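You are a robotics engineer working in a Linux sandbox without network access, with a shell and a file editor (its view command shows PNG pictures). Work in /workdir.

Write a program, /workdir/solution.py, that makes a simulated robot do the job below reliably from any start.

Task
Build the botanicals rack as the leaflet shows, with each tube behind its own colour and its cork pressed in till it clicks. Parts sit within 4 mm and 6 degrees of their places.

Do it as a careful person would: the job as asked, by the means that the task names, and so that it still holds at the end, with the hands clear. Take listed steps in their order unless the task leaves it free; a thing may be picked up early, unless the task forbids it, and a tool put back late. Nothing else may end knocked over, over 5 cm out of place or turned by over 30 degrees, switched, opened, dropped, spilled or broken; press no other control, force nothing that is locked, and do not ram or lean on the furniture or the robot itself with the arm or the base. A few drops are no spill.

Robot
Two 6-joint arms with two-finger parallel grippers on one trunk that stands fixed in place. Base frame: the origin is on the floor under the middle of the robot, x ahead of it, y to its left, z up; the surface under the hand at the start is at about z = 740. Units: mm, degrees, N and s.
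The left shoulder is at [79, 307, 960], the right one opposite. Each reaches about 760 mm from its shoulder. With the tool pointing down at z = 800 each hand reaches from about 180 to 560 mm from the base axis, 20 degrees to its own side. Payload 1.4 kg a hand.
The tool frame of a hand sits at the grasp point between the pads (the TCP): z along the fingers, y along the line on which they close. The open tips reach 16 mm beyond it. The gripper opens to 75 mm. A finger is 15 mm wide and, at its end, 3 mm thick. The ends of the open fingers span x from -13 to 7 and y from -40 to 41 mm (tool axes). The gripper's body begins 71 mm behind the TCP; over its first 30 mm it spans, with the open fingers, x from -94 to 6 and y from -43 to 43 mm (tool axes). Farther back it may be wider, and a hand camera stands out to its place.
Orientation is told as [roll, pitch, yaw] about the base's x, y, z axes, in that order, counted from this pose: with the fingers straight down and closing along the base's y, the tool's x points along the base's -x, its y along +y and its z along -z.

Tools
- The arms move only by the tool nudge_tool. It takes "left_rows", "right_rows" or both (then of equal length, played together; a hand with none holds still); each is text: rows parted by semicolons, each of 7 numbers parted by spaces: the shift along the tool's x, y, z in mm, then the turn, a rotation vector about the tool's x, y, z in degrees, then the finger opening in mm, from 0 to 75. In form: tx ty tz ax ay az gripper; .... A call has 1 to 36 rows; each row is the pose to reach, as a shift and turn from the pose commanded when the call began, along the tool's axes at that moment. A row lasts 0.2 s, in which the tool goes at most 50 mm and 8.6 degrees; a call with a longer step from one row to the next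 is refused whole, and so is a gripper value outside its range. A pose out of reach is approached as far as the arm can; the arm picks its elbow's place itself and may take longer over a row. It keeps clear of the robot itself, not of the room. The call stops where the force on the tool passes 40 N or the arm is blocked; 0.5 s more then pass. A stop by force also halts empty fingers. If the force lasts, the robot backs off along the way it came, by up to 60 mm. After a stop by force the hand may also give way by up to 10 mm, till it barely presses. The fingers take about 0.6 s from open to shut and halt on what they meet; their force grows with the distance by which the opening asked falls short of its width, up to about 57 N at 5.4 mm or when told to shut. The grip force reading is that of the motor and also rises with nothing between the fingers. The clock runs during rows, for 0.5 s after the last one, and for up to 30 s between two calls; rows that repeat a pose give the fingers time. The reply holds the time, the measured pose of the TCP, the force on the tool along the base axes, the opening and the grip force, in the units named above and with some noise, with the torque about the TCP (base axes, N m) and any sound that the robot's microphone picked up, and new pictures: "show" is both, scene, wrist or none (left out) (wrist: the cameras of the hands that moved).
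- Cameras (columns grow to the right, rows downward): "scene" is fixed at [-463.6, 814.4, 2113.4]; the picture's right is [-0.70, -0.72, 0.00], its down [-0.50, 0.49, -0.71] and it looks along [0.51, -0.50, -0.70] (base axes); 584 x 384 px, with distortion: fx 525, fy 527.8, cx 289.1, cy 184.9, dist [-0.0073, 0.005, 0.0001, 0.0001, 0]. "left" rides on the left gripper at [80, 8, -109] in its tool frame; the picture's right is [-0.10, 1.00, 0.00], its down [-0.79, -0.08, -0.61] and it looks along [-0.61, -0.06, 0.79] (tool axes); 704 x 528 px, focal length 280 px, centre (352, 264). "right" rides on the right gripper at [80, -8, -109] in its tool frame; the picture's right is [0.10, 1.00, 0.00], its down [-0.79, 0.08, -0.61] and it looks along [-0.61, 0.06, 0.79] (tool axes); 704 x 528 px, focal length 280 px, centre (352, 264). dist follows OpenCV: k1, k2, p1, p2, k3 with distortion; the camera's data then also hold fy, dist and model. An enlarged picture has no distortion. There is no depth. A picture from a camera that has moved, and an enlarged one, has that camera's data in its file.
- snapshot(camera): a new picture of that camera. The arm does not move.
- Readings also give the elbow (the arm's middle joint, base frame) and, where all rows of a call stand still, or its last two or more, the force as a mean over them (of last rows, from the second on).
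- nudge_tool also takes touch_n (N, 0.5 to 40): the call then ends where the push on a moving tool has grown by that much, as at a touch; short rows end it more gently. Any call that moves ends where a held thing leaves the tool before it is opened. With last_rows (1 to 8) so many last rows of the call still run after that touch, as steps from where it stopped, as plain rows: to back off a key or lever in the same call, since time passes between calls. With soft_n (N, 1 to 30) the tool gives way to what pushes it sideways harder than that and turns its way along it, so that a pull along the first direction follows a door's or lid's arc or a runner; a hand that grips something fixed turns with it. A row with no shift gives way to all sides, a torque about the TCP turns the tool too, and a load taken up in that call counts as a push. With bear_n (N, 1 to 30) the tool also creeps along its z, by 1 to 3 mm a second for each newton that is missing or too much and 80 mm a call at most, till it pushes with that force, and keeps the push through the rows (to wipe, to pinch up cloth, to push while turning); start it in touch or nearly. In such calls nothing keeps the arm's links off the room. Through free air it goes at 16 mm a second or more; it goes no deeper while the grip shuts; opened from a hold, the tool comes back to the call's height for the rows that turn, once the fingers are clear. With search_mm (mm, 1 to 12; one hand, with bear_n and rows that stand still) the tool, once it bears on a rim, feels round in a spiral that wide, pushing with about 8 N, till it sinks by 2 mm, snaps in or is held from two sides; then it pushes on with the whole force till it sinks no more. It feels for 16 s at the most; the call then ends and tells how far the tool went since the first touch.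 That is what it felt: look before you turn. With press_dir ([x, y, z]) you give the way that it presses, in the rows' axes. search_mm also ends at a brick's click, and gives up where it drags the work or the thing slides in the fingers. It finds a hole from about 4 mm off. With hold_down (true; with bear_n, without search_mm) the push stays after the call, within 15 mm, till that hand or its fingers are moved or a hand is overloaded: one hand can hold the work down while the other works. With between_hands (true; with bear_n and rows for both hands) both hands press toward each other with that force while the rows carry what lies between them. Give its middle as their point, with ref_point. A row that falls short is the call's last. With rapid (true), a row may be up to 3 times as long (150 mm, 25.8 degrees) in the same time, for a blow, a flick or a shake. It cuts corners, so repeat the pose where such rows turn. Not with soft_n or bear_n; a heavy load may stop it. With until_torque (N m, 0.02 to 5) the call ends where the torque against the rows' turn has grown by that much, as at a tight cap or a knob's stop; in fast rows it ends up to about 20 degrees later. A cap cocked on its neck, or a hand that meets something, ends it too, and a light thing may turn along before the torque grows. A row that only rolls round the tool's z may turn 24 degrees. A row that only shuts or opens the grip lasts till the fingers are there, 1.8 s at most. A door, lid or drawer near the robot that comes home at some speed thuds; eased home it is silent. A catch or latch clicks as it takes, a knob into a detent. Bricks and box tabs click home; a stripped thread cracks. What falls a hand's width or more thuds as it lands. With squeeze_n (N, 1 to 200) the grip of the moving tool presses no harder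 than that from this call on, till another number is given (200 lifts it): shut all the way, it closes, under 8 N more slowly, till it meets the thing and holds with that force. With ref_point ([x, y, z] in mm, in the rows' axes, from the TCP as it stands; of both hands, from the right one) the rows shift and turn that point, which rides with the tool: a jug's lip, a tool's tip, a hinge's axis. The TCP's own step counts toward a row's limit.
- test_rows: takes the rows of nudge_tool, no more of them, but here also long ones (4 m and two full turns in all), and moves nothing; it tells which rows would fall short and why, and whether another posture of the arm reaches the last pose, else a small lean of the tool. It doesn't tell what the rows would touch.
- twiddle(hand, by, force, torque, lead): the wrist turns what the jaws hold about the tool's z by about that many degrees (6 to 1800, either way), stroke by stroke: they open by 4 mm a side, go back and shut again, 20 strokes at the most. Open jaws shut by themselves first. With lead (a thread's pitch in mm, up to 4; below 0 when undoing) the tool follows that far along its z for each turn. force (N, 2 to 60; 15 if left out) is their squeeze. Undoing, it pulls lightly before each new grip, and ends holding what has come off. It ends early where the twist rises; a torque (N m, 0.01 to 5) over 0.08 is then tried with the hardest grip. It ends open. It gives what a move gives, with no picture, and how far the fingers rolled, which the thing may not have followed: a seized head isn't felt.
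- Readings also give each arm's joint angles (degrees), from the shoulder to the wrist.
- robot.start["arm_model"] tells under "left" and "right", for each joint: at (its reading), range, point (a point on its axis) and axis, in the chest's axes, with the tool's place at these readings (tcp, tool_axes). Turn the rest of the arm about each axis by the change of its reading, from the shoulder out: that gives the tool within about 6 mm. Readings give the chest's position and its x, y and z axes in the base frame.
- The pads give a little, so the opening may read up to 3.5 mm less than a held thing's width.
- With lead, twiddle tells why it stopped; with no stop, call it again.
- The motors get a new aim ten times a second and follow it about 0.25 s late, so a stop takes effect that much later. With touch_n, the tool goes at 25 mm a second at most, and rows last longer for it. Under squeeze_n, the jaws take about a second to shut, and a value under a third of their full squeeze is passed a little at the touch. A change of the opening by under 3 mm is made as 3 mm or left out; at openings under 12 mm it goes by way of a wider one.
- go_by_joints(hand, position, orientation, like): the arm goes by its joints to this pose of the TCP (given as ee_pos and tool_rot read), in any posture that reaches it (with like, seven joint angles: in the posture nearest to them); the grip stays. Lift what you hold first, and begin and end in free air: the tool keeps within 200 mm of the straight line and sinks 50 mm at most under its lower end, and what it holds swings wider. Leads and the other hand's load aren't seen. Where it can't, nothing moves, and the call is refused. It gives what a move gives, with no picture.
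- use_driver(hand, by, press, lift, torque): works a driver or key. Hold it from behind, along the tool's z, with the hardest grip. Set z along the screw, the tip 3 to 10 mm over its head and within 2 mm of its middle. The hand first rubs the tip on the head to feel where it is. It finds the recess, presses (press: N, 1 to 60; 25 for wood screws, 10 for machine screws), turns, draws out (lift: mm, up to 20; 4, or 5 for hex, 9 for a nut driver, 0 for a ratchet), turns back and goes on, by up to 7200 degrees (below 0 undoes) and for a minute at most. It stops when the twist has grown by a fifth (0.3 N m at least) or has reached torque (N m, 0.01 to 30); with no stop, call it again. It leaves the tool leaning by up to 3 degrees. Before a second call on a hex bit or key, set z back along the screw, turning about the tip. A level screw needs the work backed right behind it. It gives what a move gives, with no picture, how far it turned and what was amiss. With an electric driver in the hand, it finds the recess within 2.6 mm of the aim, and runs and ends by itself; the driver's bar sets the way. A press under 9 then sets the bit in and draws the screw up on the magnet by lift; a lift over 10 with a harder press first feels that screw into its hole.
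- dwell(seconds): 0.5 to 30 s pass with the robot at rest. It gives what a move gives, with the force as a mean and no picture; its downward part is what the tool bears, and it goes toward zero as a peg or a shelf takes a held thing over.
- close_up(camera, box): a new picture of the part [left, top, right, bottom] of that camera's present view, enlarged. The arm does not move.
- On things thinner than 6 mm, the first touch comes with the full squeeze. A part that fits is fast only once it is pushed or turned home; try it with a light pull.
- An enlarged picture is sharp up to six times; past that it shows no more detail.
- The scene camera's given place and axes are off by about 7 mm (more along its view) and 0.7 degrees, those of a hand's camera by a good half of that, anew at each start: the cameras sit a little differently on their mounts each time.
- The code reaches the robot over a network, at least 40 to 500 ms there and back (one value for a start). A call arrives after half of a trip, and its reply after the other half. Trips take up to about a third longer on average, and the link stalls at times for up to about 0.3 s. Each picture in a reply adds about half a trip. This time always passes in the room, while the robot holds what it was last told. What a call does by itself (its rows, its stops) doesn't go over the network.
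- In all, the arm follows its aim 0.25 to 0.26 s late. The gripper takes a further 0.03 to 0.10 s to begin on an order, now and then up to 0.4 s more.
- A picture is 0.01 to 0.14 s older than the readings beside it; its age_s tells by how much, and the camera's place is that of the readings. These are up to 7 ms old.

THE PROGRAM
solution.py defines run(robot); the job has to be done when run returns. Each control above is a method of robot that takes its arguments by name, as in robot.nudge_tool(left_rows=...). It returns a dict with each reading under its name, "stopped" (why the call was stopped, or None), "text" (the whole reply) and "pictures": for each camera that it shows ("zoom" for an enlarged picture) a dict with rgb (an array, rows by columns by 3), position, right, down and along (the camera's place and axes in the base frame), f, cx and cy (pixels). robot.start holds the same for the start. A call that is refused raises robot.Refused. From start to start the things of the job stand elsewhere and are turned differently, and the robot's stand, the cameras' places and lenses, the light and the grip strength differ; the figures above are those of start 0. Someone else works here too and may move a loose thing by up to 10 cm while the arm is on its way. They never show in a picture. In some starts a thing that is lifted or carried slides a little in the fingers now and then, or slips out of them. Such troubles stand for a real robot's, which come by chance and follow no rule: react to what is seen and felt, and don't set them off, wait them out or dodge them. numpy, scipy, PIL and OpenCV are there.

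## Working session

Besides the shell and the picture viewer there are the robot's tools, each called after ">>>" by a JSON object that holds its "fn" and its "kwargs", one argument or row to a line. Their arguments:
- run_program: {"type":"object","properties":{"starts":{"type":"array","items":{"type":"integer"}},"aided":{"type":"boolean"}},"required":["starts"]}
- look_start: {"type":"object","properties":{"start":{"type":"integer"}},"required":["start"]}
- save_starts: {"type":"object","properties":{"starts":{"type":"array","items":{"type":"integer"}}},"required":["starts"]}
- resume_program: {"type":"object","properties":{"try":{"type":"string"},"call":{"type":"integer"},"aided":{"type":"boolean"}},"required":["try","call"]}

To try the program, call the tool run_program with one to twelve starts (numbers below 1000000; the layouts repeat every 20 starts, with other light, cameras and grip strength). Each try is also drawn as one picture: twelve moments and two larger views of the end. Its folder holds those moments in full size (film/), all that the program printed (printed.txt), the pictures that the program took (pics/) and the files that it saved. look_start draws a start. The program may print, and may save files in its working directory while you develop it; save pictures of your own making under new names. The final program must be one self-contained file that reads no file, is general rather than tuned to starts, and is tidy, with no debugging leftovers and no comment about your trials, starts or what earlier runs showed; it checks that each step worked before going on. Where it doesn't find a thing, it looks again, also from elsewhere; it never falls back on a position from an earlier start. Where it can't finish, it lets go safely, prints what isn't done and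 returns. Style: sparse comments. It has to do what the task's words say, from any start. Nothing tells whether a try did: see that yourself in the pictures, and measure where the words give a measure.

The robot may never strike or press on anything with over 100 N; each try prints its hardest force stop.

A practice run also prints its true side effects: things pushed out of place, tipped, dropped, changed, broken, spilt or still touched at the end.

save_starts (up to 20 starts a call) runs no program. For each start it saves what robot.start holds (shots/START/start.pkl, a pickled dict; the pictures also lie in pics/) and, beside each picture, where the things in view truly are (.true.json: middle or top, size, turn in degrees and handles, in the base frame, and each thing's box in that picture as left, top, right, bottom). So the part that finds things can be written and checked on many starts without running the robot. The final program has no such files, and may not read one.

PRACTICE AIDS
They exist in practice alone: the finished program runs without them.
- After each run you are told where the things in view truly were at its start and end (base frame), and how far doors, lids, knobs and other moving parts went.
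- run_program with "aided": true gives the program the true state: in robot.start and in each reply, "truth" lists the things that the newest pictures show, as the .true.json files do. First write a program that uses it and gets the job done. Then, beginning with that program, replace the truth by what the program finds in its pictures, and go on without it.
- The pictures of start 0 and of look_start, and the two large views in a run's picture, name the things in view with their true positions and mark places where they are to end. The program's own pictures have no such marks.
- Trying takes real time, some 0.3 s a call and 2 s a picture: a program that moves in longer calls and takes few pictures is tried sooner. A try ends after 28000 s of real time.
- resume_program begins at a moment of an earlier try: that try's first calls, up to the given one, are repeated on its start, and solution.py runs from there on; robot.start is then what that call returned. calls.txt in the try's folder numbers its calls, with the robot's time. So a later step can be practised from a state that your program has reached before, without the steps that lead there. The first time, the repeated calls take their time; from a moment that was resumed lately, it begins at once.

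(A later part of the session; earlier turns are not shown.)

```bash
cd /workdir; cat dev/p3_things.py dev/p5_scene.py
```

```text
# ------------------------------------------------------------- the parts
# Each part's own frame stands in the middle of its underside.

BASE_TOP, SLOT_X, SHOULDER = 24.0, 140.0, 77.0
SLOT_FLOOR, HOLE_FLOOR = 10.0, 10.0
HOLES = np.array([-105.0, -63.0, -21.0, 21.0, 63.0, 105.0])
LABELS = ("blue", "brown", "pink", "yellow", "green", "white")
BLOCK_PLACES = box_corners((-55, 0, 55), (-30, 30), [5])
BAND = (93.0, 109.0)
BASE_MARKS = np.vstack(
    [rectangle(0, -35, BASE_TOP + 0.2, 126, 11, LIGHT)]
    + [rectangle(s * SLOT_X, 0, BASE_TOP, 7.65, 25.7, DARK, 3) for s in (-1, 1)]
    + [arc(x, 0, BASE_TOP, 13.5, DARK) for x in HOLES])
RAIL_MARKS = np.vstack(
    [rectangle(s * SLOT_X, 0, 12, 7.75, 11.6, ANY, 3) for s in (-1, 1)]
    + [arc(x, 0, 12, 13.5, ANY) for x in HOLES])


def block_of(x, y, low, high):
    return (-x, -y, low), (x, y, high), False


def rod(r, low, high):
    return (-r, -r, low), (r, r, high), True


def unhidden(edges, eye, solid):
    return edges[~hides([(np.eye(4), *solid)], eye, edges[:, :3])]


def base_edges(eye):
    return np.vstack([box_edges((-160, -50, 0), (160, 50, BASE_TOP), eye, DARK), BASE_MARKS])


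def rail_edges(eye):
    return np.vstack([box_edges((-160, -25, 0), (160, 25, 12), eye, WARM, radius=0.3), RAIL_MARKS])


def block_edges(eye):
    return box_edges((-85, -56, 0), (85, 56, 36), eye, WARM)


def side_edges(eye):
    """The short edges across the thickness are sampled more closely: they alone tell the place along the face."""
    body = box_edges((-7, -25, 0), (7, 25, SHOULDER), eye, WARM, ANY, 1.2, 1.2)
    body = body[(abs(body[:, 1]) > 12) | (body[:, 2] < SHOULDER - 2)]
    tenon = box_edges((-7, -11.1, SHOULDER), (7, 11.1, 92), eye, ANY, ANY, 1.2, 1.2)
    edges = np.vstack([unhidden(body, eye, block_of(7, 11.1, SHOULDER, 92)), tenon[tenon[:, 2] > SHOULDER + 1.5]])
    return edges[(abs(edges[:, 3]) > 0.5) | (np.arange(len(edges)) % 3 == 0)]


def cork_edges(eye):
    stem = np.vstack([flanks(9.8, 1, 11, eye, WARM, 2), rim(9.8, 0.5, eye, WARM, True, -1)])
    return np.vstack([unhidden(stem, eye, rod(13.5, 11, 26)), flanks(13.5, 11, 24, eye, WARM, 2),
                      rim(13.5, 11, eye, ANY, True, -1), rim(13.5, 24.1, eye, ANY, True, 1),
                      rim(12.3, 26, eye, WARM, False, 1, 14)])


def band_edges(eye):
    return np.vstack([flanks(12.75, *BAND, eye, ANY, 2), rim(12.75, BAND[0], eye, ANY, True, -1, 18),
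                      rim(12.75, BAND[1], eye, LIGHT, True, 1, 22), rim(12.75, BAND[1], eye, ANY, False, 1, 22)])


def tube_edges(eye):
    """The glass hardly shows: the band and the contents stand for the tube."""
    contents = np.vstack([flanks(10.8, 3, BAND[0], eye, ANY, 6), rim(10.8, 1.8, eye, ANY, True, -1, 30)])
    return np.vstack([band_edges(eye), unhidden(contents, eye, rod(12.75, *BAND))])


def pestle_edges(eye):
    return np.vstack([flanks(12.2, 9, 100, eye, ANY, 4), flanks(12.2, 100, 124, eye, ANY, r_high=13),
                      rim(10.8, 0, eye, ANY, True, -1, 22), rim(11, 133, eye, ANY, False, 1, 18)])


def leaflet_edges(eye):
    return np.vstack([line((-210, 0, 0), (210, 0, 0), (0, -1, 0), ANY, 6)]
                     + [line((s * 210, 0, 0), (s * 210, 96, 265), (s, 0, 0), ANY, 6) for s in (-1, 1)])


def ring(name, weight, r, z, n=6):
    return [(name, (r * np.cos(a), r * np.sin(a), z), weight) for a in np.arange(n) * 2 * np.pi / n]


class Kind:
    """What one sort of part looks like. Its look repeats every period degrees (0: round)."""

    def __init__(self, name, edges, solids, probes, period, turn_step=0, sure=1.1):
        self.name, self.edges, self.solids, self.probes = name, edges, solids, probes
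        self.period, self.sure = period, sure
        self.least = 0.35 if name in ("block", "tube") else 0.5
        self.yaws = np.arange(0, period, turn_step) if period else [0]
        self.corners = np.vstack([box_corners(*zip(low, high)) for low, high, _ in solids])
        self.height = self.corners[:, 2].max()
        self.apart = 22 if self.corners[:, 0].max() < 50 else 60
        turns = np.arange(-3, 4) * turn_step / 2.5 if period else [0]
        self.steps = step_grid([0], [0], turns, np.arange(-12, 13, 3), np.arange(-12, 13, 3), [0])


BASE = Kind("base", base_edges, [block_of(160, 50, 0, BASE_TOP)],
            [p for name, x in zip(LABELS, HOLES) for p in probes_at(name, 1, (x - 8, x + 8), (-39, -31), [BASE_TOP])]
            + probes_at("slate", 0.6, np.linspace(-145, 145, 7), (-12, 15, 38), [BASE_TOP])
            + probes_at("slate", -0.6, np.linspace(-120, 120, 4), (-75, 75), [0]), 360, 3)
RAIL = Kind("rail", rail_edges, [block_of(160, 25, 0, 12)],
            probes_at("wood", 1, np.linspace(-152, 152, 9), (-19, 19), [12])
            + probes_at("wood", -1, np.linspace(-150, 150, 7), (-42, 42), [6])
            + probes_at("wood", -2, (-176, 176), (-12, 12), [6]), 180, 3, 1.4)
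BLOCK = Kind("block", block_edges, [block_of(85, 56, 0, 36)],
             probes_at("wood", 1, (-78, -27, 27, 78), (-49, 0, 49), [36])
             + probes_at("vivid", 1, (-78, -27, 27, 78), (-49, 49), [36])
             + probes_at("vivid", 1.5, (-55, 0, 55), (-30, 30), (70, 106))
             + probes_at("wood", -1, np.linspace(-70, 70, 3), (-85, 85), [18])
             + probes_at("wood", -1, (-112, 112), (-35, 0, 35), [18]), 180, 5, 1.0)
SIDE = Kind("side", side_edges, [block_of(7, 25, 0, SHOULDER), block_of(7, 11.1, SHOULDER, 92)],
            probes_at("wood", 1, [0], (-20, 0, 20), (6, 40, 72)) + probes_at("wood", 2, [0], [0], [88])
            + probes_at("wood", -0.4, (-24, 24), (-12, 12), (6, 72))
            + probes_at("wood", -0.4, [0], (-42, 42), (6, 72)), 180, 15, 1.2)
CORK = Kind("cork", cork_edges, [rod(9.8, 0, 11), rod(13.5, 11, 26)],
            ring("wood", 1, 8, 22) + ring("wood", -0.75, 26, 16, 8), 0, 0, 1.3)
TUBE = Kind("tube", tube_edges, [rod(12.7, 0, 125)], [], 0)
PESTLE = Kind("pestle", pestle_edges, [rod(12.2, 0, 100), rod(13, 100, 137)], [], 0)
LEAFLET = Kind("leaflet", leaflet_edges,
               [((-210, 0.36 * z, z), (210, 193 - 0.36 * z, z + 22), False) for z in range(0, 264, 22)],
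               [p for z in (8, 50, 130) for p in probes_at("white", 1, np.linspace(-195, 195, 7), [0.36 * z], [z])]
               + probes_at("white", -1.5, np.linspace(-195, 195, 7), [-14], [0])
               + probes_at("white", -2, (-228, 228), (10, 30), [0]), 360, 3, 0.9)
LEAFLET.yaws = np.arange(-130, -49, 3)
PLATFORM = Kind("platform", None, [((-90, -440, -150), (157, 440, -98), False)], [], 0)
AREA = np.array([190.0, -580.0]), np.array([680.0, 500.0])
ON_TABLE = np.diag(1 / np.r_[0.5 * DEG, 0.5 * DEG, 10 * DEG, 15, 15, 3] ** 2)
PUSHES = step_grid([0], [0], [0], np.arange(-108, 109, 4), np.arange(-108, 109, 4), [0])


def fit_standing(view, kind, T, solids=(), prior=ON_TABLE):
    """Finds a thing that stands within about 12 mm of T."""
    T = snap([view], T, kind.edges, kind.steps, solids, 3)
    return fit_pose([view], T, kind.edges, prior, (6, 4, 3, 2, 2), solids)


def search_base(view, solids=()):
    best = None
    for _, T in search([view], BASE.probes, (220, -300), (680, 260), 4, BASE.yaws, 2):
        fit = fit_pose([view], T, base_edges, spread(4, 20), (14, 10, 7, 5, 3, 2, 2), solids)
        if best is None or fit.good * fit.count > best.good * best.count:
            best = fit
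    return best


# ------------------------------------------------------ where everything is

class Thing:
    """A part, on the table or riding with its holder (another part or an arm)."""

    def __init__(self, kind, T, name=None, holder=None):
        self.kind, self.name = kind, name or kind.name
        self.put(T, holder)
        self.place = None

    def put(self, T, holder=None):
        self.holder = holder
        self.local = T if holder is None else inv(holder.pose()) @ T

    def pose(self):
        return self.local if self.holder is None else self.holder.pose() @ self.local


def solids_of(things, *but):
    return [(T, *solid) for thing in things if thing not in but
            for T in [thing.pose()] for solid in thing.kind.solids]


def family(things, thing):
    """A thing and all that rides on it."""
    return [thing] + [part for other in things if other.holder is thing for part in family(things, other)]


def joined(parts):
    """The first part's kind, with the edges of all the parts."""
    kind = copy.copy(parts[0].kind)
    members = [(part.kind, inv(parts[0].pose()) @ part.pose()) for part in parts]

    def edges_of(eye):
        rows = []
        for member, T in members:
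            edges = moved(T, member.edges(apply(inv(T), eye)))
            others = [(U, *solid) for other, U in members if U is not T for solid in other.solids]
            rows.append(edges[~hides(others, eye, edges[:, :3])])
        return np.vstack(rows)

    kind.edges = edges_of
    return kind


def gap(solids, points, most=30.0):
    """The least distance between points and solids, below 0 where they overlap."""
    near, far = points.min(0), points.max(0)
    for T, low, high, is_round in solids:
        middle = T[:3, :3] @ np.add(low, high) / 2 + T[:3, 3]
        half = abs(T[:3, :3]) @ np.subtract(high, low) / 2 + max(most, 0)
        if (middle + half < near).any() or (middle - half > far).any():
            continue
        X = (points - T[:3, 3]) @ T[:3, :3]
        d = np.maximum(low - X, X - high)
        if is_round:
            d = np.c_[np.hypot(X[:, 0], X[:, 1]) - high[0], d[:, 2]]
        most = min(most, (norm(np.maximum(d, 0), axis=1) + np.minimum(d.max(1), 0)).min())
    return most


def wireframe(corners, pitch):
    return np.vstack([np.linspace(a, b, int(norm(b - a) / pitch) + 2)
                      for a, b in itertools.combinations(np.array(corners, float), 2)])


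def cloud_of(kind):
    """Points spread over a part."""
    pieces = []
    for low, high, is_round in kind.solids:
        if is_round:
            pieces += [arc(0, 0, z, high[0], 0, n=8)[:, :3] for z in np.linspace(low[2], high[2], 7)]
        else:
            pieces.append(wireframe(box_corners(*zip(low, high)), 12))
    return np.vstack(pieces)


def upright(T, z=None):
    return standing(T[0, 3], T[1, 3], yaw_of(T), T[2, 3] if z is None else z)


def best_views(views, kind, T, solids, count):
    def worth(view):
        edges = in_sight(view, T, kind.edges(apply(inv(T), view.cam[:3, 3])), solids)[0]
        return len(edges) / norm(view.cam[:3, 3] - T[:3, 3])
    return sorted(views, key=worth, reverse=True)[:count]


def rate(views, kind, T, solids):
    """The best fit of a part that stands near T, and how well the views bear it out."""
    fits = [fit_standing(view, kind, T, solids) for view in best_views(views, kind, T, solids, 3)]
    worths = [fit.good * min(fit.count / 25, 1) for fit in fits]
    return fits[np.argmax(worths)], np.mean(sorted(worths)[-2:])


def refind(views, things, thing):
    """Rates a standing part where it was; a large one, whose holes repeat, also against places near by."""
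    parts = family(things, thing)
    kind, T, solids = joined(parts), thing.pose(), solids_of(things, *parts)
    rated, starts = [rate(views, kind, T, solids)], []
    if thing.kind in (BASE, RAIL, BLOCK):
        starts.append(snap(best_views(views, kind, T, solids, 2), T, kind.edges, PUSHES, solids, 4))
    if thing.kind in (BASE, RAIL):
        starts += [rated[0][0].T @ shift(x) for x in range(-105, 106, 21) if x]
    rated += [rate(views, kind, start, solids) for start in starts]
    say('  refind', thing.name, *[f'{w:.2f}' for f, w in rated])  #D
    return max(rated, key=lambda pair: pair[1] + 0.04 * (pair is rated[0]))


def find(views, kind, count, known, area=AREA):
    """Up to count standing parts of a kind, clear of the known things, the surest first."""
    solids, cloud, ranked = solids_of(known), cloud_of(kind), []
    for score, T in search(views, kind.probes, *area, 4, kind.yaws, count + 8 + len(known) // 2, kind.apart):
        if len(ranked) > count + 1 or score < 0.25 or gap(solids, apply(T, cloud)) < -9:
            continue
        fit, worth = rate(views, kind, T, solids)
        ranked.append((score + worth, upright(fit.T, TABLE)))
    found = []
    for worth, T in sorted(ranked, key=lambda pair: -pair[0]):
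        say('  find', kind.name, worth, T[:2, 3], yaw_of(T))  #D
        if len(found) < count and worth > kind.sure and gap(solids + solids_of(found), apply(T, cloud)) > -4:
            found.append(Thing(kind, T))
    return found


def colour_scores(views, T, solids):
    """How well the band of a tube standing at T fits each label's colour."""
    total, votes = np.zeros(len(LABELS)), 1e-3
    for view in views:
        eye = apply(inv(T), view.cam[:3, 3])
        a, b = facing(12.8, eye)
        points = apply(T, np.vstack([arc(0, 0, z, 12.8, 0, a + 0.5, b - 0.5, 6)[:, :3] for z in (97, 101, 105)]))
        uv = view.project(points)
        weight = sample(view.free, uv) * ~hides(solids, view.cam[:3, 3], points) * (view.f / norm(eye)) ** 2
        weight *= apply(inv(view.cam), points)[:, 2] > 20
        total += [weight @ sample(view.colour(name), uv) for name in LABELS]
        votes += weight.sum()
    return total / votes


def find_tubes(views, block, things):
    """The tubes and the pestle that are not among the things, by their colours in the block."""
    wanted = [name for name in LABELS if all(thing.name != name for thing in things)]
    solids = solids_of(things, block)
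    free = [Thing(TUBE, block.pose() @ shift(*place), holder=block) for place in BLOCK_PLACES]
    free = [spot for spot in free if gap(solids, apply(spot.pose(), [[0, 0, 60]])) > 0]
    if not wanted or not free:
        return []
    if len(wanted) < len(LABELS):
        worths = [rate(views, TUBE, spot.pose(), solids_of(things))[1] for spot in free]
        say('  occupied', np.array(worths) * 10)  #D
        free = [spot for spot, worth in zip(free, worths) if worth > 0.4]
    scores = np.reshape([colour_scores(views, spot.pose(), solids + solids_of(free, spot)) for spot in free], (-1, 6))
    scores, found = scores[:, [LABELS.index(name) for name in wanted]], []
    for i, j in zip(*linear_sum_assignment(-scores)):
        say('  tube', i, wanted[j], scores[i])  #D
        if scores[i, j] > -0.7:
            found.append(Thing(PESTLE if wanted[j] == "white" else TUBE, free[i].pose(), wanted[j], block))
    return found
```

```bash
cd /workdir; cat dev/p6_plan.py
```

```text
# ------------------------------------------------------ grips and routes

class Grip:
    """How a kind of part is taken: across width, with the fingertips at height tip."""

    def __init__(self, width, tip, heading, tilts, best, slack, weight):
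        self.width, self.tip, self.heading, self.weight = width, tip, heading, weight
        self.tilts, self.best, self.slack = tilts, best, slack

    def hold(self, tilt):
        """The tool's pose in the part's axes."""
        return tool_pose((0, 0, self.tip), self.heading, tilt) @ shift(z=-16)


GRIPS = {
    SIDE: Grip(14, 54, 90, range(-10, 51, 10), 10, 22, 0.2),
    RAIL: Grip(50, 2, 0, range(-20, 31, 10), 0, 20, 0.8),
    TUBE: Grip(25, 100, 90, range(0, 66, 5), 15, 16, 0.4),
    PESTLE: Grip(25, 108, 90, range(0, 66, 5), 15, 16, 1.7),
    CORK: Grip(27, 14, 90, range(0, 46, 5), 10, 20, 0),
}
RELEASE = 8.0


class Place:
    """Where a part belongs on its holder; entries are the heights of the openings on its way down."""

    def __init__(self, stage, name, holder, seat, entries):
        self.stage, self.name, self.holder, self.seat, self.entries = stage, name, holder, seat, entries
        self.kind = (SIDE, RAIL, TUBE, CORK, PESTLE)[stage]


RAIL_SEAT = SLOT_FLOOR + SHOULDER
TWO_HOLES = [RAIL_SEAT + 12 - HOLE_FLOOR, BASE_TOP - HOLE_FLOOR]
PLACES = ([Place(0, "side", "base", shift(x, 0, SLOT_FLOOR), [BASE_TOP - SLOT_FLOOR]) for x in (-SLOT_X, SLOT_X)]
          + [Place(1, "rail", "base", shift(z=RAIL_SEAT), [15])]
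          + [Place(2, name, "base", shift(x, 0, HOLE_FLOOR), TWO_HOLES) for name, x in zip(LABELS[:5], HOLES)]
          + [Place(3, "cork", name, shift(z=114), [11]) for name in LABELS[:5]]
          + [Place(4, "white", "base", shift(HOLES[5], 0, HOLE_FLOOR), TWO_HOLES)])


@functools.cache
def hand_cloud(opening, sign):
    """Points spread over the gripper, its camera and the wrist."""
    pieces = [wireframe(part, 7 if i < 4 else 18) for i, part in enumerate(gripper_parts(opening, sign))]
    pieces.append(wireframe(box_corners((0, 104), (sign * 8 - 20, sign * 8 + 20), (-100, -135)), 20))
    pieces.append(box_corners((60, 88), (sign * 8 - 20, sign * 8 + 20), [-88]))
    pieces += [arc(-44, 0, z, 50, 0, n=14)[:, :3] for z in range(-110, -280, -25)]
    points = np.vstack(pieces)
    return points[np.unique(np.round(points / 3), axis=0, return_index=True)[1]]


def clearance(arm, T, opening, solids, most=30.0):
    """The gap between the hand at T and the things; all but the fingertips keep off the table."""
    cloud = hand_cloud(round(opening), SIGN[arm.hand])
    points = apply(T, cloud)
    return gap(solids, points, min(most, points[cloud[:, 2] < -20, 2].min() - TABLE))


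def turned(kind, T):
    """The poses in which a part at T looks the same."""
    return [T @ frame(rot_z(turn)) for turn in range(0, 360, kind.period or 10)]


def best_stance(arm, kind, T, hold, opening, solids, rise):
    """The best (worth, pose of the part) in which to hold a part at T and lift it by rise."""
    options = []
    for pose in turned(kind, T):
        tool = pose @ hold
        bearing = np.degrees(np.arctan2(*(tool[:3, 3] - arm.chain.points[0])[1::-1]))
        askew = abs(wrap(yaw_of(tool) + 180 - bearing))
        room = min(arm.room(tool), arm.room(shift(z=rise) @ tool)) if askew < 112 else -1
        if room > 3:
            options.append((min(room, 16) / 2 - askew / 40, pose))
    best = (-np.inf, None)
    for worth, pose in sorted(options, key=lambda option: -option[0]):
        if worth + 10 < best[0]:
            break
        clear = clearance(arm, pose @ hold, opening, solids, 10)
        if clear > 1.5 and worth + clear > best[0]:
            hidden = hides(solids, (pose @ hold @ arm.mount)[:3, 3], apply(pose, [[0, 0, GRIPS[kind].tip]]))[0]
            best = max(best, (worth + clear - 2.5 * hidden, pose), key=lambda option: option[0])
    return best


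def best_carry(arms, kind, start, goal, rise, solids, failed=()):
    """The best (worth, arm, tilt) for taking a part at start and bringing it to goal; failed ways count less."""
    grip, best = GRIPS[kind], (-np.inf, None, None)
    for arm, tilt in itertools.product(arms, grip.tilts):
        hold = grip.hold(tilt)
        cost = abs(tilt - grip.best) / 8 + 3 * sum(abs(tilt - was) < 8 for used, was in failed if used is arm)
        if 1.4 * 18 - cost < best[0]:
            continue
        take = best_stance(arm, kind, start, hold, grip.width + grip.slack, solids, 60)[0]
        if take > -np.inf:
            put = best_stance(arm, kind, goal, hold, grip.width + RELEASE, solids, rise)[0]
            worth = min(take, put) + 0.2 * (take + put) - cost
            if worth > best[0]:
                best = (worth, arm, tilt)
    return best


def free_spots(kind, ground, solids):
    """Poses in which a part can stand clear of the others, inside the outline ground."""
    cloud = cloud_of(kind)
    feet = kind.corners[kind.corners[:, 2] == 0]
    for x, y, yaw in itertools.product(range(220, 620, 30), range(-500, 400, 30), range(0, kind.period or 1, 20)):
        T = standing(x, y, yaw)
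        inside = all(cv2.pointPolygonTest(ground, tuple(p[:2]), False) > 0 for p in apply(T, feet))
        if inside and gap(solids, apply(T, cloud), 25) >= 25:
            yield T


def raised(T, z):
    return shift(z=max(0, z - T[2, 3])) @ T


def route(arm, goal, cloud, solids):
    """Corners of a clear way to goal that starts and ends upright; None if there is none."""
    start = arm.pose()
    least = min(1, arm.room(start) - 0.5)

    def passable(A, B, margin):
        step = frame_step(inv(A) @ B)
        for t in np.linspace(0, 1, int(norm(step[3:]) / 20 + norm(step[:3]) / DEG / 8) + 2):
            T = between(A, B, t)
            points = apply(T, cloud)
            if arm.room(T) < least or points[:, 2].min() < TABLE + margin or gap(solids, points, margin) < margin:
                return False
        return True

    def column(T, margin):
        poses = []
        for lift in range(0, 280, 20):
            if arm.room(shift(z=lift) @ T) < least:
                break
            if passable(shift(z=lift) @ T, shift(z=lift) @ T, margin):
                poses.append(shift(z=lift) @ T)
        return poses[:2] + poses[2::2][:3]

    def by_joints(A, B):
        a, b = (arm.calibration.angles(arm.hand, T) for T in (A, B))
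        return [arm.calibration.actual(arm.hand, a + t * (b - a)) for t in (0.25, 0.5, 0.75)]

    middle = between(start, goal, 0.5)
    inward = unit(arm.chain.points[0] - middle[:3, 3]) * [1, 1, 0]
    vias = [[]] + [[raised(shift(*(inward * pull)) @ middle, z)] for pull in (0, 70, 140, -70) for z in (940, 1020)]
    for margin in (22, 12, 5):
        ends = list(itertools.product(column(start, margin), column(goal, margin)))
        ways = [[A, *via, B] for A, B in ends for via in vias + [by_joints(A, B)]]
        ways.sort(key=lambda way: norm(np.diff([T[:3, 3] for T in [start, *way, goal]], axis=0), axis=1).sum()
                  + 40 * len(way))
        known = {}
        for way in ways:
            for A, B in zip(way, way[1:]):
                if (id(A), id(B)) not in known:
                    known[id(A), id(B)] = passable(A, B, margin)
                if not known[id(A), id(B)]:
                    break
            else:
                way.append(goal)
                return [B for A, B in zip([start] + way, way) if norm(A - B) > 1e-6]
    return None
```

```bash
cd /workdir; cat dev/p4_robot.py; grep -n "^def \|^class \|    def " dev/p1_geom.py dev/p2_see.py
```

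```text
# ------------------------------------------------------------- the arms

class Trouble(Exception):
    """A step did not work."""


class Calibration:
    """Where the arms truly are against their readings, learned from things on the table.

    Per arm: joint offsets, joint gains, a step of the whole arm, a shift of the tool.
    The last three states are the base's x, y and yaw, which tie both arms together."""
    SIGMA = np.r_[0.8, 1.2, 1.2, 2.5, 2.5, 2.5, [0.3] * 6, 0.4, 0.8, 0.2, 7, 7, 7, 2, 2, 3]
    USUAL = np.array([0, 20, 90, 60, 90, 0])
    PIVOT = shift(400, 0, TABLE)
    WOBBLE = np.linalg.inv(spread(0.22, 0.9))

    def __init__(self, start):
        self.chains = {hand: Chain(start, hand) for hand in HANDS}
        self.span = {"left": slice(0, 21), "right": slice(21, 42)}
        self.reset()

    def reset(self):
        self.x = np.zeros(45)
        self.P = np.diag(np.r_[self.SIGMA, self.SIGMA, 300, 300, 300] ** 2)

    def errors(self, hand, x=None):
        x = (self.x if x is None else x)[self.span[hand]]
        whole = self.PIVOT @ step_frame(np.r_[x[12:15] * DEG, x[15:18]]) @ inv(self.PIVOT)
        return x[:6] - x[6:12] * self.USUAL / 30, 1 + x[6:12] / 30, whole, shift(*x[18:])

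    def actual(self, hand, q, x=None):
        """The tool's true pose at these joint readings."""
        offsets, gains, whole, tip = self.errors(hand, x)
        return whole @ self.chains[hand].forward(q * gains + offsets)[0] @ tip

    def angles(self, hand, T):
        """The joint readings at which the tool truly is at T."""
        offsets, gains, whole, tip = self.errors(hand)
        return (self.chains[hand].solve(inv(whole) @ T @ inv(tip)) - offsets) / gains

    def set_base(self, T):
        self.x[42:] = T[0, 3], T[1, 3], yaw_of(T)

    def learn(self, view, fit, is_base=False):
        """Takes in a thing that stands on the table; False if it does not agree."""
        held = inv(view.cam @ inv(view.mount)) @ fit.T
        rows = list(range(6)) if is_base else [0, 1, 5]

        def miss(x):
            T = self.actual(view.hand, view.q, x) @ held
            level = standing(*x[42:]) if is_base else standing(T[0, 3], T[1, 3], yaw_of(T))
            return frame_step(inv(level) @ T)[rows]

        carry = adjoint(inv(held))
        noise = carry @ self.WOBBLE @ carry.T + 4 * np.linalg.inv(fit.info + spread(30, 100))
        x = self.x
        for _ in range(2):
            error = miss(x)
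            H = np.zeros((len(rows), 45))
            for i in np.r_[self.span[view.hand], 42:45]:
                H[:, i] = (miss(x + 0.01 * np.eye(45)[i]) - error) / 0.01
            error = error + H @ (self.x - x)
            weight = np.linalg.inv(H @ self.P @ H.T + noise[np.ix_(rows, rows)])
            gain = self.P @ H.T @ weight
            x = self.x - gain @ error
        if error @ weight @ error > 10 * len(rows):
            return False
        self.x, self.P = x, self.P - gain @ H @ self.P
        self.P = (self.P + self.P.T) / 2
        return True


def camera_pose(picture):
    axes = np.array([picture["right"], picture["down"], picture["along"]], float).T
    return frame(orthonormal(axes), picture["position"])


class Link:
    """The robot's controls and its latest readings."""

    def __init__(self, robot):
        self.robot, self.reply, self.clicked = robot, robot.start, False

    def call(self, name, **arguments):
        try:
            reply = getattr(self.robot, name)(**arguments)
        except self.robot.Refused as refusal:
            raise Trouble(f"the robot refused {name}: {refusal}")
        if "left_ee_pos" in reply:
            self.reply = reply
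        self.clicked |= bool(re.search(r"heard:.*(snap|click)", reply["text"]))
        return reply


class Arm:
    """One arm with its camera. Poses given to it and told by it are true ones."""
    PLAY = 0.11
    DRAG = np.array([0.1, 0.2, 0.12, 0.19, 0.23, 0.17])
    SPRINGS = np.array([80, 80, 80, 10, 10, 10]) * 1000 * DEG
    FLEX = np.array([0.07, 0.07, 0.07, 0.11, 0.11, 0.11])

    def __init__(self, link, calibration, hand):
        self.link, self.calibration, self.hand = link, calibration, hand
        self.chain = calibration.chains[hand]
        self.command = self.reading = self.told()
        self.q = self.chain.solve(self.reading)
        self.opening, self.slack, self.hold, self.views = 75.0, 0.0, None, []
        self.mount = self.nominal = inv(self.reading) @ camera_pose(link.reply["pictures"][hand])

    def get(self, name):
        return np.array(self.link.reply[f"{self.hand}_{name}"], float)

    def told(self):
        R = Rotation.from_euler("xyz", self.get("tool_rot"), degrees=True).as_matrix()
        return frame(R @ DOWNWARD, self.get("ee_pos"))

    def note(self, reading):
        """Takes in a reading. The arm bends under load, and follows its first motor only beyond that joint's play."""
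        q = self.chain.solve(reading)
        q -= self.FLEX * (self.chain.solve(self.command) - q)
        self.slack = np.clip(self.q[0] - q[0], -self.PLAY, self.PLAY)
        q[0] += self.slack
        self.reading, self.q = reading, q

    def pose(self):
        return self.calibration.actual(self.hand, self.q)

    def width(self):
        return float(self.get("gripper_width"))

    def tilt(self):
        """The tool's tilt at which what it holds is upright."""
        return np.degrees(np.arcsin(-self.hold[2, 0]))

    def room(self, T):
        return self.chain.room(self.calibration.angles(self.hand, T))

    def stretch(self):
        """By how many degrees each joint is commanded beyond where it is."""
        return self.chain.solve(self.command) - self.chain.solve(self.reading)

    def levers(self, point):
        """Each joint's torque for a unit force at the point."""
        _, points, axes = self.chain.forward(self.q)
        return np.cross(axes, point - points)

    def lead(self):
        """How far the command lies beyond the tool."""
        return self.command[:3, 3] - self.reading[:3, 3]

    def play(self, commands, **options):
        rows = [frame_step(inv(self.command) @ T) for T in commands]
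        text = "; ".join(" ".join(f"{value:.4f}" for value in (*row[3:], *row[:3] / DEG, self.opening))
                         for row in rows)
        reply = self.link.call("nudge_tool", **{f"{self.hand}_rows": text}, **options)
        self.command = self.told() if reply["stopped"] else commands[-1]
        self.note(self.told())
        return reply

    def glide(self, B, pace, rest=2, **options):
        """Moves the command to B on a straight line, smoothly, so that the soft arm does not swing."""
        A = self.command
        step = frame_step(inv(A) @ B)
        length = max(norm(step[3:]) / pace, norm(step[:3]) / DEG / min(6.5, pace / 3))
        speed = np.convolve(np.ones(max(int(np.ceil(length)), 2)), np.ones(3))
        commands = [between(A, B, t) for t in np.cumsum(speed) / speed.sum()] + [B] * rest
        for first in range(0, len(commands), 36):
            reply = self.play(commands[first:first + 36], **options)
            if reply["stopped"]:
                break
        return reply

    def move(self, T, pace=30.0, **options):
        """Goes to T through free air, allowing for the joints' friction and play."""
        q = self.calibration.angles(self.hand, T)
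        way = np.clip((q - self.q) / 0.15, -1, 1)
        q[0] += way[0] * self.PLAY - (1 - abs(way[0])) * self.slack
        reply = self.glide(self.chain.forward(q + way * self.DRAG)[0], pace, **options)
        if not reply["stopped"]:
            sag = self.stretch() - way * self.DRAG
            sag -= 0.75 * np.clip(sag, -0.45, 0.45)
            self.command = self.chain.forward(self.chain.solve(self.command) - sag)[0]
            self.note(self.reading)
        return reply

    def nudge(self, way, pace=10.0, rest=2):
        return self.glide(shift(*way) @ self.command, pace, rest)

    def push(self, force, point, T=None):
        """Bears with this force at the point, from where it is or from the pose T near by."""
        q = self.chain.solve(self.reading) + self.levers(point) @ force / self.SPRINGS
        if T is not None:
            q += self.calibration.angles(self.hand, T) - self.q
        q = np.clip(q, self.chain.range[:, 0] + 1, self.chain.range[:, 1] - 1)
        return self.glide(self.chain.forward(q)[0], 8)

    def shoulder(self, weight, point):
        """Takes over a weight from what it rests on, or hands it back."""
        self.push(weight * UP, point)
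        self.command = self.reading

    def descend(self, step, point):
        """Shifts the command by a step that goes down; False once the point bears on something.

        A hand that stays behind is pressed straight down, since a further shift would also push it sideways."""
        height = self.pose()[2, 3]
        stopped = self.glide(step @ self.command, 10, 1)["stopped"]
        while not stopped and self.lead()[2] < -3.5 and height - self.pose()[2, 3] < 1.2:
            if self.lead()[2] < -6.5:
                return False
            give = self.levers(point)[:, 2] / self.SPRINGS
            give *= 2.5 / (give @ self.levers(self.reading[:3, 3])[:, 2] * DEG)
            stopped = self.glide(self.chain.forward(self.chain.solve(self.command) - give)[0], 10, 1)["stopped"]
            say('   lean', self.lead(), height - self.pose()[2, 3])  #D
        return not stopped

    def grip(self, opening):
        self.opening = float(opening)
        return self.play([self.command] * 3)

    def settle(self, T, within=1.0, turned=0.7, tries=6):
        """Goes to T and trims the place until the readings agree; tells how far off it stays."""
        self.move(T, 10)
        for attempt in range(tries + 1):
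            miss = T[:3, 3] - self.pose()[:3, 3]
            square = norm(frame_step(inv(self.pose()) @ T)[:3]) < turned * DEG
            say('   settle', miss, norm(frame_step(inv(self.pose()) @ T)[:3]) / DEG)  #D
            if attempt == tries or (square and norm(miss) < within):
                return norm(miss)
            if square:
                self.nudge(0.7 * miss)
            else:
                self.move(T, 10)

    def place_view(self, view):
        view.set_mount(self.mount)
        view.cam = self.calibration.actual(self.hand, view.q) @ self.mount
        return view

    def view_of(self, picture):
        self.note(camera_pose(picture) @ inv(self.nominal))
        return self.place_view(View(picture, self.hand, self.q, self.reading, self.width()))

    def look(self):
        return self.view_of(self.link.call("snapshot", camera=self.hand)["pictures"][self.hand])

    def look_closely(self, points, border=14):
        """An enlarged picture of the part of the view that holds these points."""
        X = apply(inv(self.pose() @ self.mount), points)
        uv = np.clip(X[:, :2] / np.maximum(X[:, 2:], 20) * 280 + [352, 264], 0, [704, 528])
        half = np.clip(((uv.max(0) - uv.min(0)) / 2 + border) @ np.diag([1, 4 / 3]), 80, 352).max()
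        half = np.array([4, 3]) * int(half / 4)
        middle = np.int32(np.clip((uv.max(0) + uv.min(0)) / 2, half, [704, 528] - half))
        box = [int(v) for v in np.r_[middle - half, middle + half]]
        return self.view_of(self.link.call("close_up", camera=self.hand, box=box)["pictures"]["zoom"])
dev/p1_geom.py:23:def cross(a, b):
dev/p1_geom.py:27:def exp_rot(v):
dev/p1_geom.py:31:def log_rot(R):
dev/p1_geom.py:35:def rot_y(degrees):
dev/p1_geom.py:39:def rot_z(degrees):
dev/p1_geom.py:43:def frame(R=None, p=(0, 0, 0)):
dev/p1_geom.py:51:def shift(x=0.0, y=0.0, z=0.0):
dev/p1_geom.py:55:def inv(T):
dev/p1_geom.py:59:def apply(T, points):
dev/p1_geom.py:63:def step_frame(x):
dev/p1_geom.py:67:def frame_step(T):
dev/p1_geom.py:71:def adjoint(T):
dev/p1_geom.py:79:def standing(x, y, yaw, z=TABLE):
dev/p1_geom.py:83:def yaw_of(T):
dev/p1_geom.py:87:def lean_of(T):
dev/p1_geom.py:91:def wrap(angle, period=360):
dev/p1_geom.py:95:def unit(v):
dev/p1_geom.py:99:def capped(v, most):
dev/p1_geom.py:103:def tool_pose(p, yaw=0.0, tilt=0.0):
dev/p1_geom.py:108:def between(A, B, t):
dev/p1_geom.py:113:def orthonormal(M):
dev/p1_geom.py:118:def spread(turn, move):
dev/p1_geom.py:123:def angle_about(axis, u, v):
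dev/p1_geom.py:128:def screw(point, axis, turn):
dev/p1_geom.py:133:class Chain:
dev/p1_geom.py:137:    def __init__(self, start, hand):
dev/p1_geom.py:148:    def forward(self, q):
dev/p1_geom.py:157:    def solve(self, T):
dev/p1_geom.py:178:    def room(self, q):
dev/p2_see.py:20:class View:
dev/p2_see.py:23:    def __init__(self, picture, hand, q, tool, width):
dev/p2_see.py:36:    def pixels(self, X):
dev/p2_see.py:39:    def project(self, points):
dev/p2_see.py:42:    def on_level(self, uv, z):
dev/p2_see.py:46:    def set_mount(self, mount):
dev/p2_see.py:56:    def table_tone(self):
dev/p2_see.py:65:    def colour(self, name):
dev/p2_see.py:74:    def level(self, z, corner, shape, step):
dev/p2_see.py:82:def sample(image, uv):
dev/p2_see.py:91:def box_corners(xs, ys, zs):
dev/p2_see.py:95:def gripper_parts(width, sign):
dev/p2_see.py:107:def line(a, b, out, kind, pitch=4.0, margin=1.5):
dev/p2_see.py:116:def moved(T, rows):
dev/p2_see.py:120:def rectangle(x, y, z, hx, hy, kind, pitch=4.0):
dev/p2_see.py:126:def arc(x, y, z, r, kind, start=0.0, end=2 * np.pi, n=16, rise=0.0):
dev/p2_see.py:132:def rounded(rows, eye, radius):
dev/p2_see.py:140:def box_edges(low, high, eye, kind, inner=None, pitch=4.0, radius=0.0):
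dev/p2_see.py:160:def facing(r, eye):
dev/p2_see.py:166:def flanks(r, low, high, eye, kind, pitch=3.0, r_high=None):
dev/p2_see.py:176:def rim(r, z, eye, kind, near, rise, n=10):
dev/p2_see.py:186:def hides(solids, eye, points):
dev/p2_see.py:204:def find_edges(view, uv, along, out, kinds, reach):
dev/p2_see.py:213:    def slope(p):
dev/p2_see.py:230:def in_sight(view, T, edges, solids):
dev/p2_see.py:247:def edge_matches(view, T, edges, solids, reach):
dev/p2_see.py:256:def snap(views, T, edges_of, steps, solids, grain, doubt=0.0):
dev/p2_see.py:276:def step_grid(*ranges):
dev/p2_see.py:281:class Fit:
dev/p2_see.py:284:    def __init__(self, T, info, good, count):
dev/p2_see.py:288:def fit_pose(views, T, edges_of, prior, reaches=(6, 3, 2), solids=(), anchor=None):
dev/p2_see.py:316:def search(views, probes, low, high, step, yaws, count=3, apart=25):
dev/p2_see.py:342:def probes_at(name, weight, xs, ys, zs):
dev/p2_see.py:357:def finger_edges(width, hand):
dev/p2_see.py:365:def fit_mount(views, nominal):
```

```bash
cd /workdir; cat dev/dbg.py dev/x20.py dev/lib.py; cat /tmp/ed1.py | head -30
```

```text
# ---- dev logging
import pickle as _pk, time as _tm
LOG=[]; _out=open('log.txt','w')
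def dstep(T): x=frame_step(T); return np.r_[x[:3]/DEG,x[3:]]
def say(*a):
    _out.write(' '.join('['+' '.join('%.1f'%v for v in x.ravel())+']' if isinstance(x,np.ndarray) else f'{x:.2f}' if isinstance(x,float) else str(x) for x in a)+'\n'); _out.flush()
_keepf=open('views.pkl','wb')
def keep(tag,v,*more):
    say('  @%d %s'%(len(LOG),tag)); LOG.append(1)
    _pk.dump((tag,v.hand,cv2.imencode('.png',v.rgb.astype('u1'))[1],v.f,v.centre+.5,v.q,v.tool,v.width,v.cam,v.mount)+more,_keepf); _keepf.flush()
_job=[None]; _slip={}; _ji=Job.__init__
def _jinit(self,robot): _ji(self,robot); _job[0]=self
Job.__init__=_jinit
_seen={}; _call=Link.call; _n=[0]
def _logged(self,name,**k):
    r=_call(self,name,**k); _n[0]+=1
    for t in r.get('truth') or []:
        c=np.array(t['centre'],float); old=_seen.setdefault(t['name'],[])
        if not any(abs(c-o).max()<1.5 for o in old): old.append(c); say('   TRUE',t['name'],c,t.get('yaw'),t.get('foot_top_z'))
    if _job[0] and r.get('truth') and 'left_ee_pos' in r:
        for a in _job[0].arms:
            th=_job[0].held(a)
            if not th: _slip.pop(a.hand,None); continue
            T=a.calibration.actual(a.hand,a.chain.solve(a.told()))@th.local; mid=apply(T,[0,0,th.kind.height/2])
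            d=min((np.array(t['centre'])-mid for t in r['truth']),key=norm); d=T[:3,:3].T@d; key=T[:3,:3]@d
            now=apply(th.local,d+[0,0,th.kind.height/2])
            if a.hand not in _slip or norm(now-_slip[a.hand])>3.5:
                say('   SLIP' if a.hand in _slip else '   GRIPPED',th.name,d,'z',mid[2],'w',r[a.hand+'_gripper_width']); _slip[a.hand]=now
    if name in('snapshot','close_up'):
        say(' #%d'%_n[0],name,np.array(r[k['camera']+'_ee_pos']) if 'left_ee_pos' in r and k['camera']!='scene' else ''); return r
    h='left' if 'left_rows' in k or k.get('hand')=='left' else 'right'
    o={a:b for a,b in k.items() if 'rows' not in a or a=='last_rows'}; rows=k.get(h+'_rows','').split(';')
    extra=[l for l in r['text'].split('\n') if l and not any(l.startswith(p) for p in('time','left','right','chest'))]
    say(' #%d'%_n[0],h[0],len(rows),'['+' '.join('%.1f'%float(v) for v in rows[-1].split())+']',o or '','->',np.array(r[h+'_ee_pos']),'F',np.array(r[h+'_contact_force']),'w',r[h+'_gripper_width'],r['stopped'] or '',' | '.join(extra)[:300])
    return r
Link.call=_logged
_K={k.name:k for k in(BASE,RAIL,BLOCK,SIDE,CORK,TUBE,PESTLE,LEAFLET,PLATFORM)}
def _state(o,job):
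    def enc(v):
        if isinstance(v,Kind): return ('K',v.name)
        if isinstance(v,Place): return ('P',PLACES.index(v))
        if isinstance(v,Thing): return ('T',job.things.index(v)) if v in job.things else None
        if isinstance(v,Arm): return ('A',job.arms.index(v))
        if isinstance(v,list): return [enc(x) for x in v]
        if isinstance(v,tuple): return ('L',[enc(x) for x in v])
        return v
    return {k:enc(v) for k,v in o.__dict__.items() if k not in('link','calibration','chain','chains','arms','things','views')}
def ck(job,tag=''):
    st={k:v for k,v in _start[0].items() if k!='pictures'}; st['pictures']={c:{k:v for k,v in p.items() if k!='rgb'} for c,p in _start[0]['pictures'].items()}
    _pk.dump((st,job.link.reply|{'pictures':None},_state(job,job),_state(job.calibration,job),[_state(a,job) for a in job.arms],[_state(t,job) for t in job.things],_n[0]),open('ck%d.pkl'%_n[0],'wb')); say('CK',_n[0],tag,'t',job.link.reply['time'],'cpu',_tm.process_time())
_start=[None]; _li=Link.__init__
def _init(self,robot):
    if _start[0] is None: _start[0]=robot.start
    _li(self,robot)
Link.__init__=_init
def restore(robot,path):
    st,reply,J,C,A,T,n=_pk.load(open(path,'rb')); now=robot.start; _n[0]=n
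    class R: start=st
    job=Job(R); job.link.robot=robot; job.link.reply=now if 'left_ee_pos' in now else reply
    job.things=[Thing(BASE,np.eye(4)) for _ in T]
    def dec(v):
        if isinstance(v,list): return [dec(x) for x in v]
        if isinstance(v,tuple) and v[0]=='L': return tuple(dec(v[1]))
        if isinstance(v,tuple) and len(v)==2 and isinstance(v[0],str): return _K[v[1]] if v[0]=='K' else PLACES[v[1]] if v[0]=='P' else job.things[v[1]] if v[0]=='T' else job.arms[v[1]]
        return v
    for o,d in [(job,J),(job.calibration,C),*zip(job.arms,A),*zip(job.things,T)]: o.__dict__.update({k:dec(v) for k,v in d.items()})
    return job

_run=run
def run(robot):
    try: _run(robot)
    except Exception:
        import traceback; say(traceback.format_exc()); print('CRASH',traceback.format_exc()[-300:])

import glob as _g
def run(robot):
    t=robot.start['time']
    for p in _g.glob('/workdir/runs/026_start1*/ck*.pkl'):
        r=_pk.load(open(p,'rb'))[1]
        if abs(r['time']-t)<0.6 and abs(np.array(r['left_ee_pos'])-robot.start['left_ee_pos']).max()<2 and abs(np.array(r['right_ee_pos'])-robot.start['right_ee_pos']).max()<2: break
    else: print('no ck',t); return
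    job=restore(robot,p); print(p)
    for k in range(STEPS):
        try: job.advance()
        except Trouble as e: print('T',e); break
STEPS=1
import glob,pickle,json,os
for f in sorted(glob.glob('/workdir/dev/p[1-9]_*.py')): exec(compile(open(f).read(),f,'exec'))
SAY=[True]
def say(*a):
    if SAY[0]: print(' '.join(np.array2string(x,precision=2,suppress_small=True) if isinstance(x,np.ndarray) else f'{x:.2f}' if isinstance(x,float) else str(x) for x in a))
def keep(*a): pass
def ck(*a): pass
np.set_printoptions(precision=2,suppress=True,linewidth=170)
def cam_of(p): return frame(orthonormal(np.array([p['right'],p['down'],p['along']]).T),p['position'])
def read_pose(r,h): return frame(Rotation.from_euler('xyz',r[h+'_tool_rot'],degrees=True).as_matrix()@DOWNWARD,r[h+'_ee_pos'])
def loadv(run):
    L=pickle.load(open(glob.glob(f'/workdir/runs/{run}/log.pkl')[0],'rb')); out=[]; last=None
    for name,k,r in L:
        if 'left_ee_pos' in r: last=r
        for c,p in (r.get('pictures') or {}).items():
            h=k['camera'] if c=='zoom' else c
            if h=='scene': continue
            v=View(p,h,np.array(last[h+'_joint angles'])[Chain.JOINTS],read_pose(last,h),last[h+'_gripper_width'])
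            v.given=cam_of(p); v.tag=name; v.r=last; v.cmd=k.get('cmd',{}).get(h); out.append(v)
    return L,out
def overlay(v,T,E,im=None,col=(255,0,0),s=1,solids=(),gam=.7):
    if im is None: im=cv2.resize((255*(v.rgb/255)**gam).astype('u1'),None,fx=s,fy=s,interpolation=cv2.INTER_CUBIC)
    if callable(E): E=E(apply(inv(T),v.cam[:3,3]))
    P=apply(T,E[:,:3]); P=P[~hides(solids,v.cam[:3,3],P)]
    for u in (v.project(P)+.5)*s-.5:
        if abs(u).max()<5000: cv2.circle(im,tuple(np.int32(np.round(u*16))),14,col,-1,cv2.LINE_AA,4)
    return im
def show(ims,n=3,name='/tmp/m.png',s=1):
    if isinstance(ims,np.ndarray): ims=[ims]; n=1
    h=max(i.shape[0] for i in ims); w=max(i.shape[1] for i in ims)
    ims=[cv2.copyMakeBorder(np.ascontiguousarray(i).astype('u1'),0,h-i.shape[0],0,w-i.shape[1],0) for i in ims]
    while len(ims)%n: ims.append(np.zeros_like(ims[0]))
    im=np.vstack([np.hstack(ims[i:i+n]) for i in range(0,len(ims),n)])
    if s!=1: im=cv2.resize(im,None,fx=s,fy=s,interpolation=cv2.INTER_AREA)
    cv2.imwrite(name,np.ascontiguousarray(im[...,::-1]))
def truth(s):
    out=[]
    for c in ('scene','left','right'):
        for x in json.load(open(f'/workdir/shots/{s%20}/pics/000_{c}.true.json'))['things']:
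            if not any(o['name']==x['name'] and o['centre']==x['centre'] for o in out): out.append(x)
    return out
def tpose(t): return standing(*t['centre'][:2],t['yaw'],t['foot_top_z'][0])
def dstep(T): x=frame_step(T); return np.r_[x[:3]/DEG,x[3:]]
def unpack(rec):
    tag,h,rgb,f,c,q,tool,w,cam,mount=rec[:10]
    v=View({'rgb':rgb,'f':f,'cx':c[0],'cy':c[1]},h,q,tool,w); v.set_mount(mount); v.cam=cam; v.tag=tag; return v
def loadx(run):
    L,*rest=pickle.load(open(glob.glob(f'/workdir/runs/{run}/log.pkl')[0],'rb')); return [unpack(r) for r in L],*rest
def loadk(run):
    f=open(glob.glob(f'/workdir/runs/{run}/views.pkl')[0],'rb'); out=[]
    while True:
        try: r=pickle.load(f)
        except Exception: return out
        out.append(r)
KINDS={k.name:k for k in(BASE,RAIL,BLOCK,SIDE,CORK,TUBE,PESTLE,LEAFLET,PLATFORM)}
def unk(r):
    v=unpack(r[:2]+(cv2.imdecode(r[2],1),)+r[3:]); v.more=r[10:]; return v
def drawk(r,plain=False):
    v=unk(r); im=(255*(v.rgb/255)**.75).astype('u1')
    if not plain and len(v.more)>1:
        overlay(v,v.more[1],KINDS[v.more[0]].edges,im)
        if len(v.more)>2: overlay(v,v.more[2],base_edges,im,(0,255,0))
    return im
def offline(path):
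    src=open('/workdir/dev/dbg.py').read(); g=globals(); g.update(_pk=pickle,_n=[0],_K=KINDS)
    exec(src[src.index('def restore'):src.index('_run=run')],g)
    class R: start={}
    return restore(R,path)
def teleport(arm,T):
    arm.q=arm.calibration.angles(arm.hand,T); arm.reading=arm.command=arm.chain.forward(arm.q)[0]
import re
def sub(f,a,b,n=1):
    s=open(f).read(); assert s.count(a)>=1,(f,a[:60]); assert n!=1 or s.count(a)==1,(f,'many',a[:60]); open(f,'w').write(s.replace(a,b))
def between(f,a,b,new):
    s=open(f).read(); i=s.index(a); j=s.index(b,i) if b else len(s); open(f,'w').write(s[:i]+new+s[j:])
```

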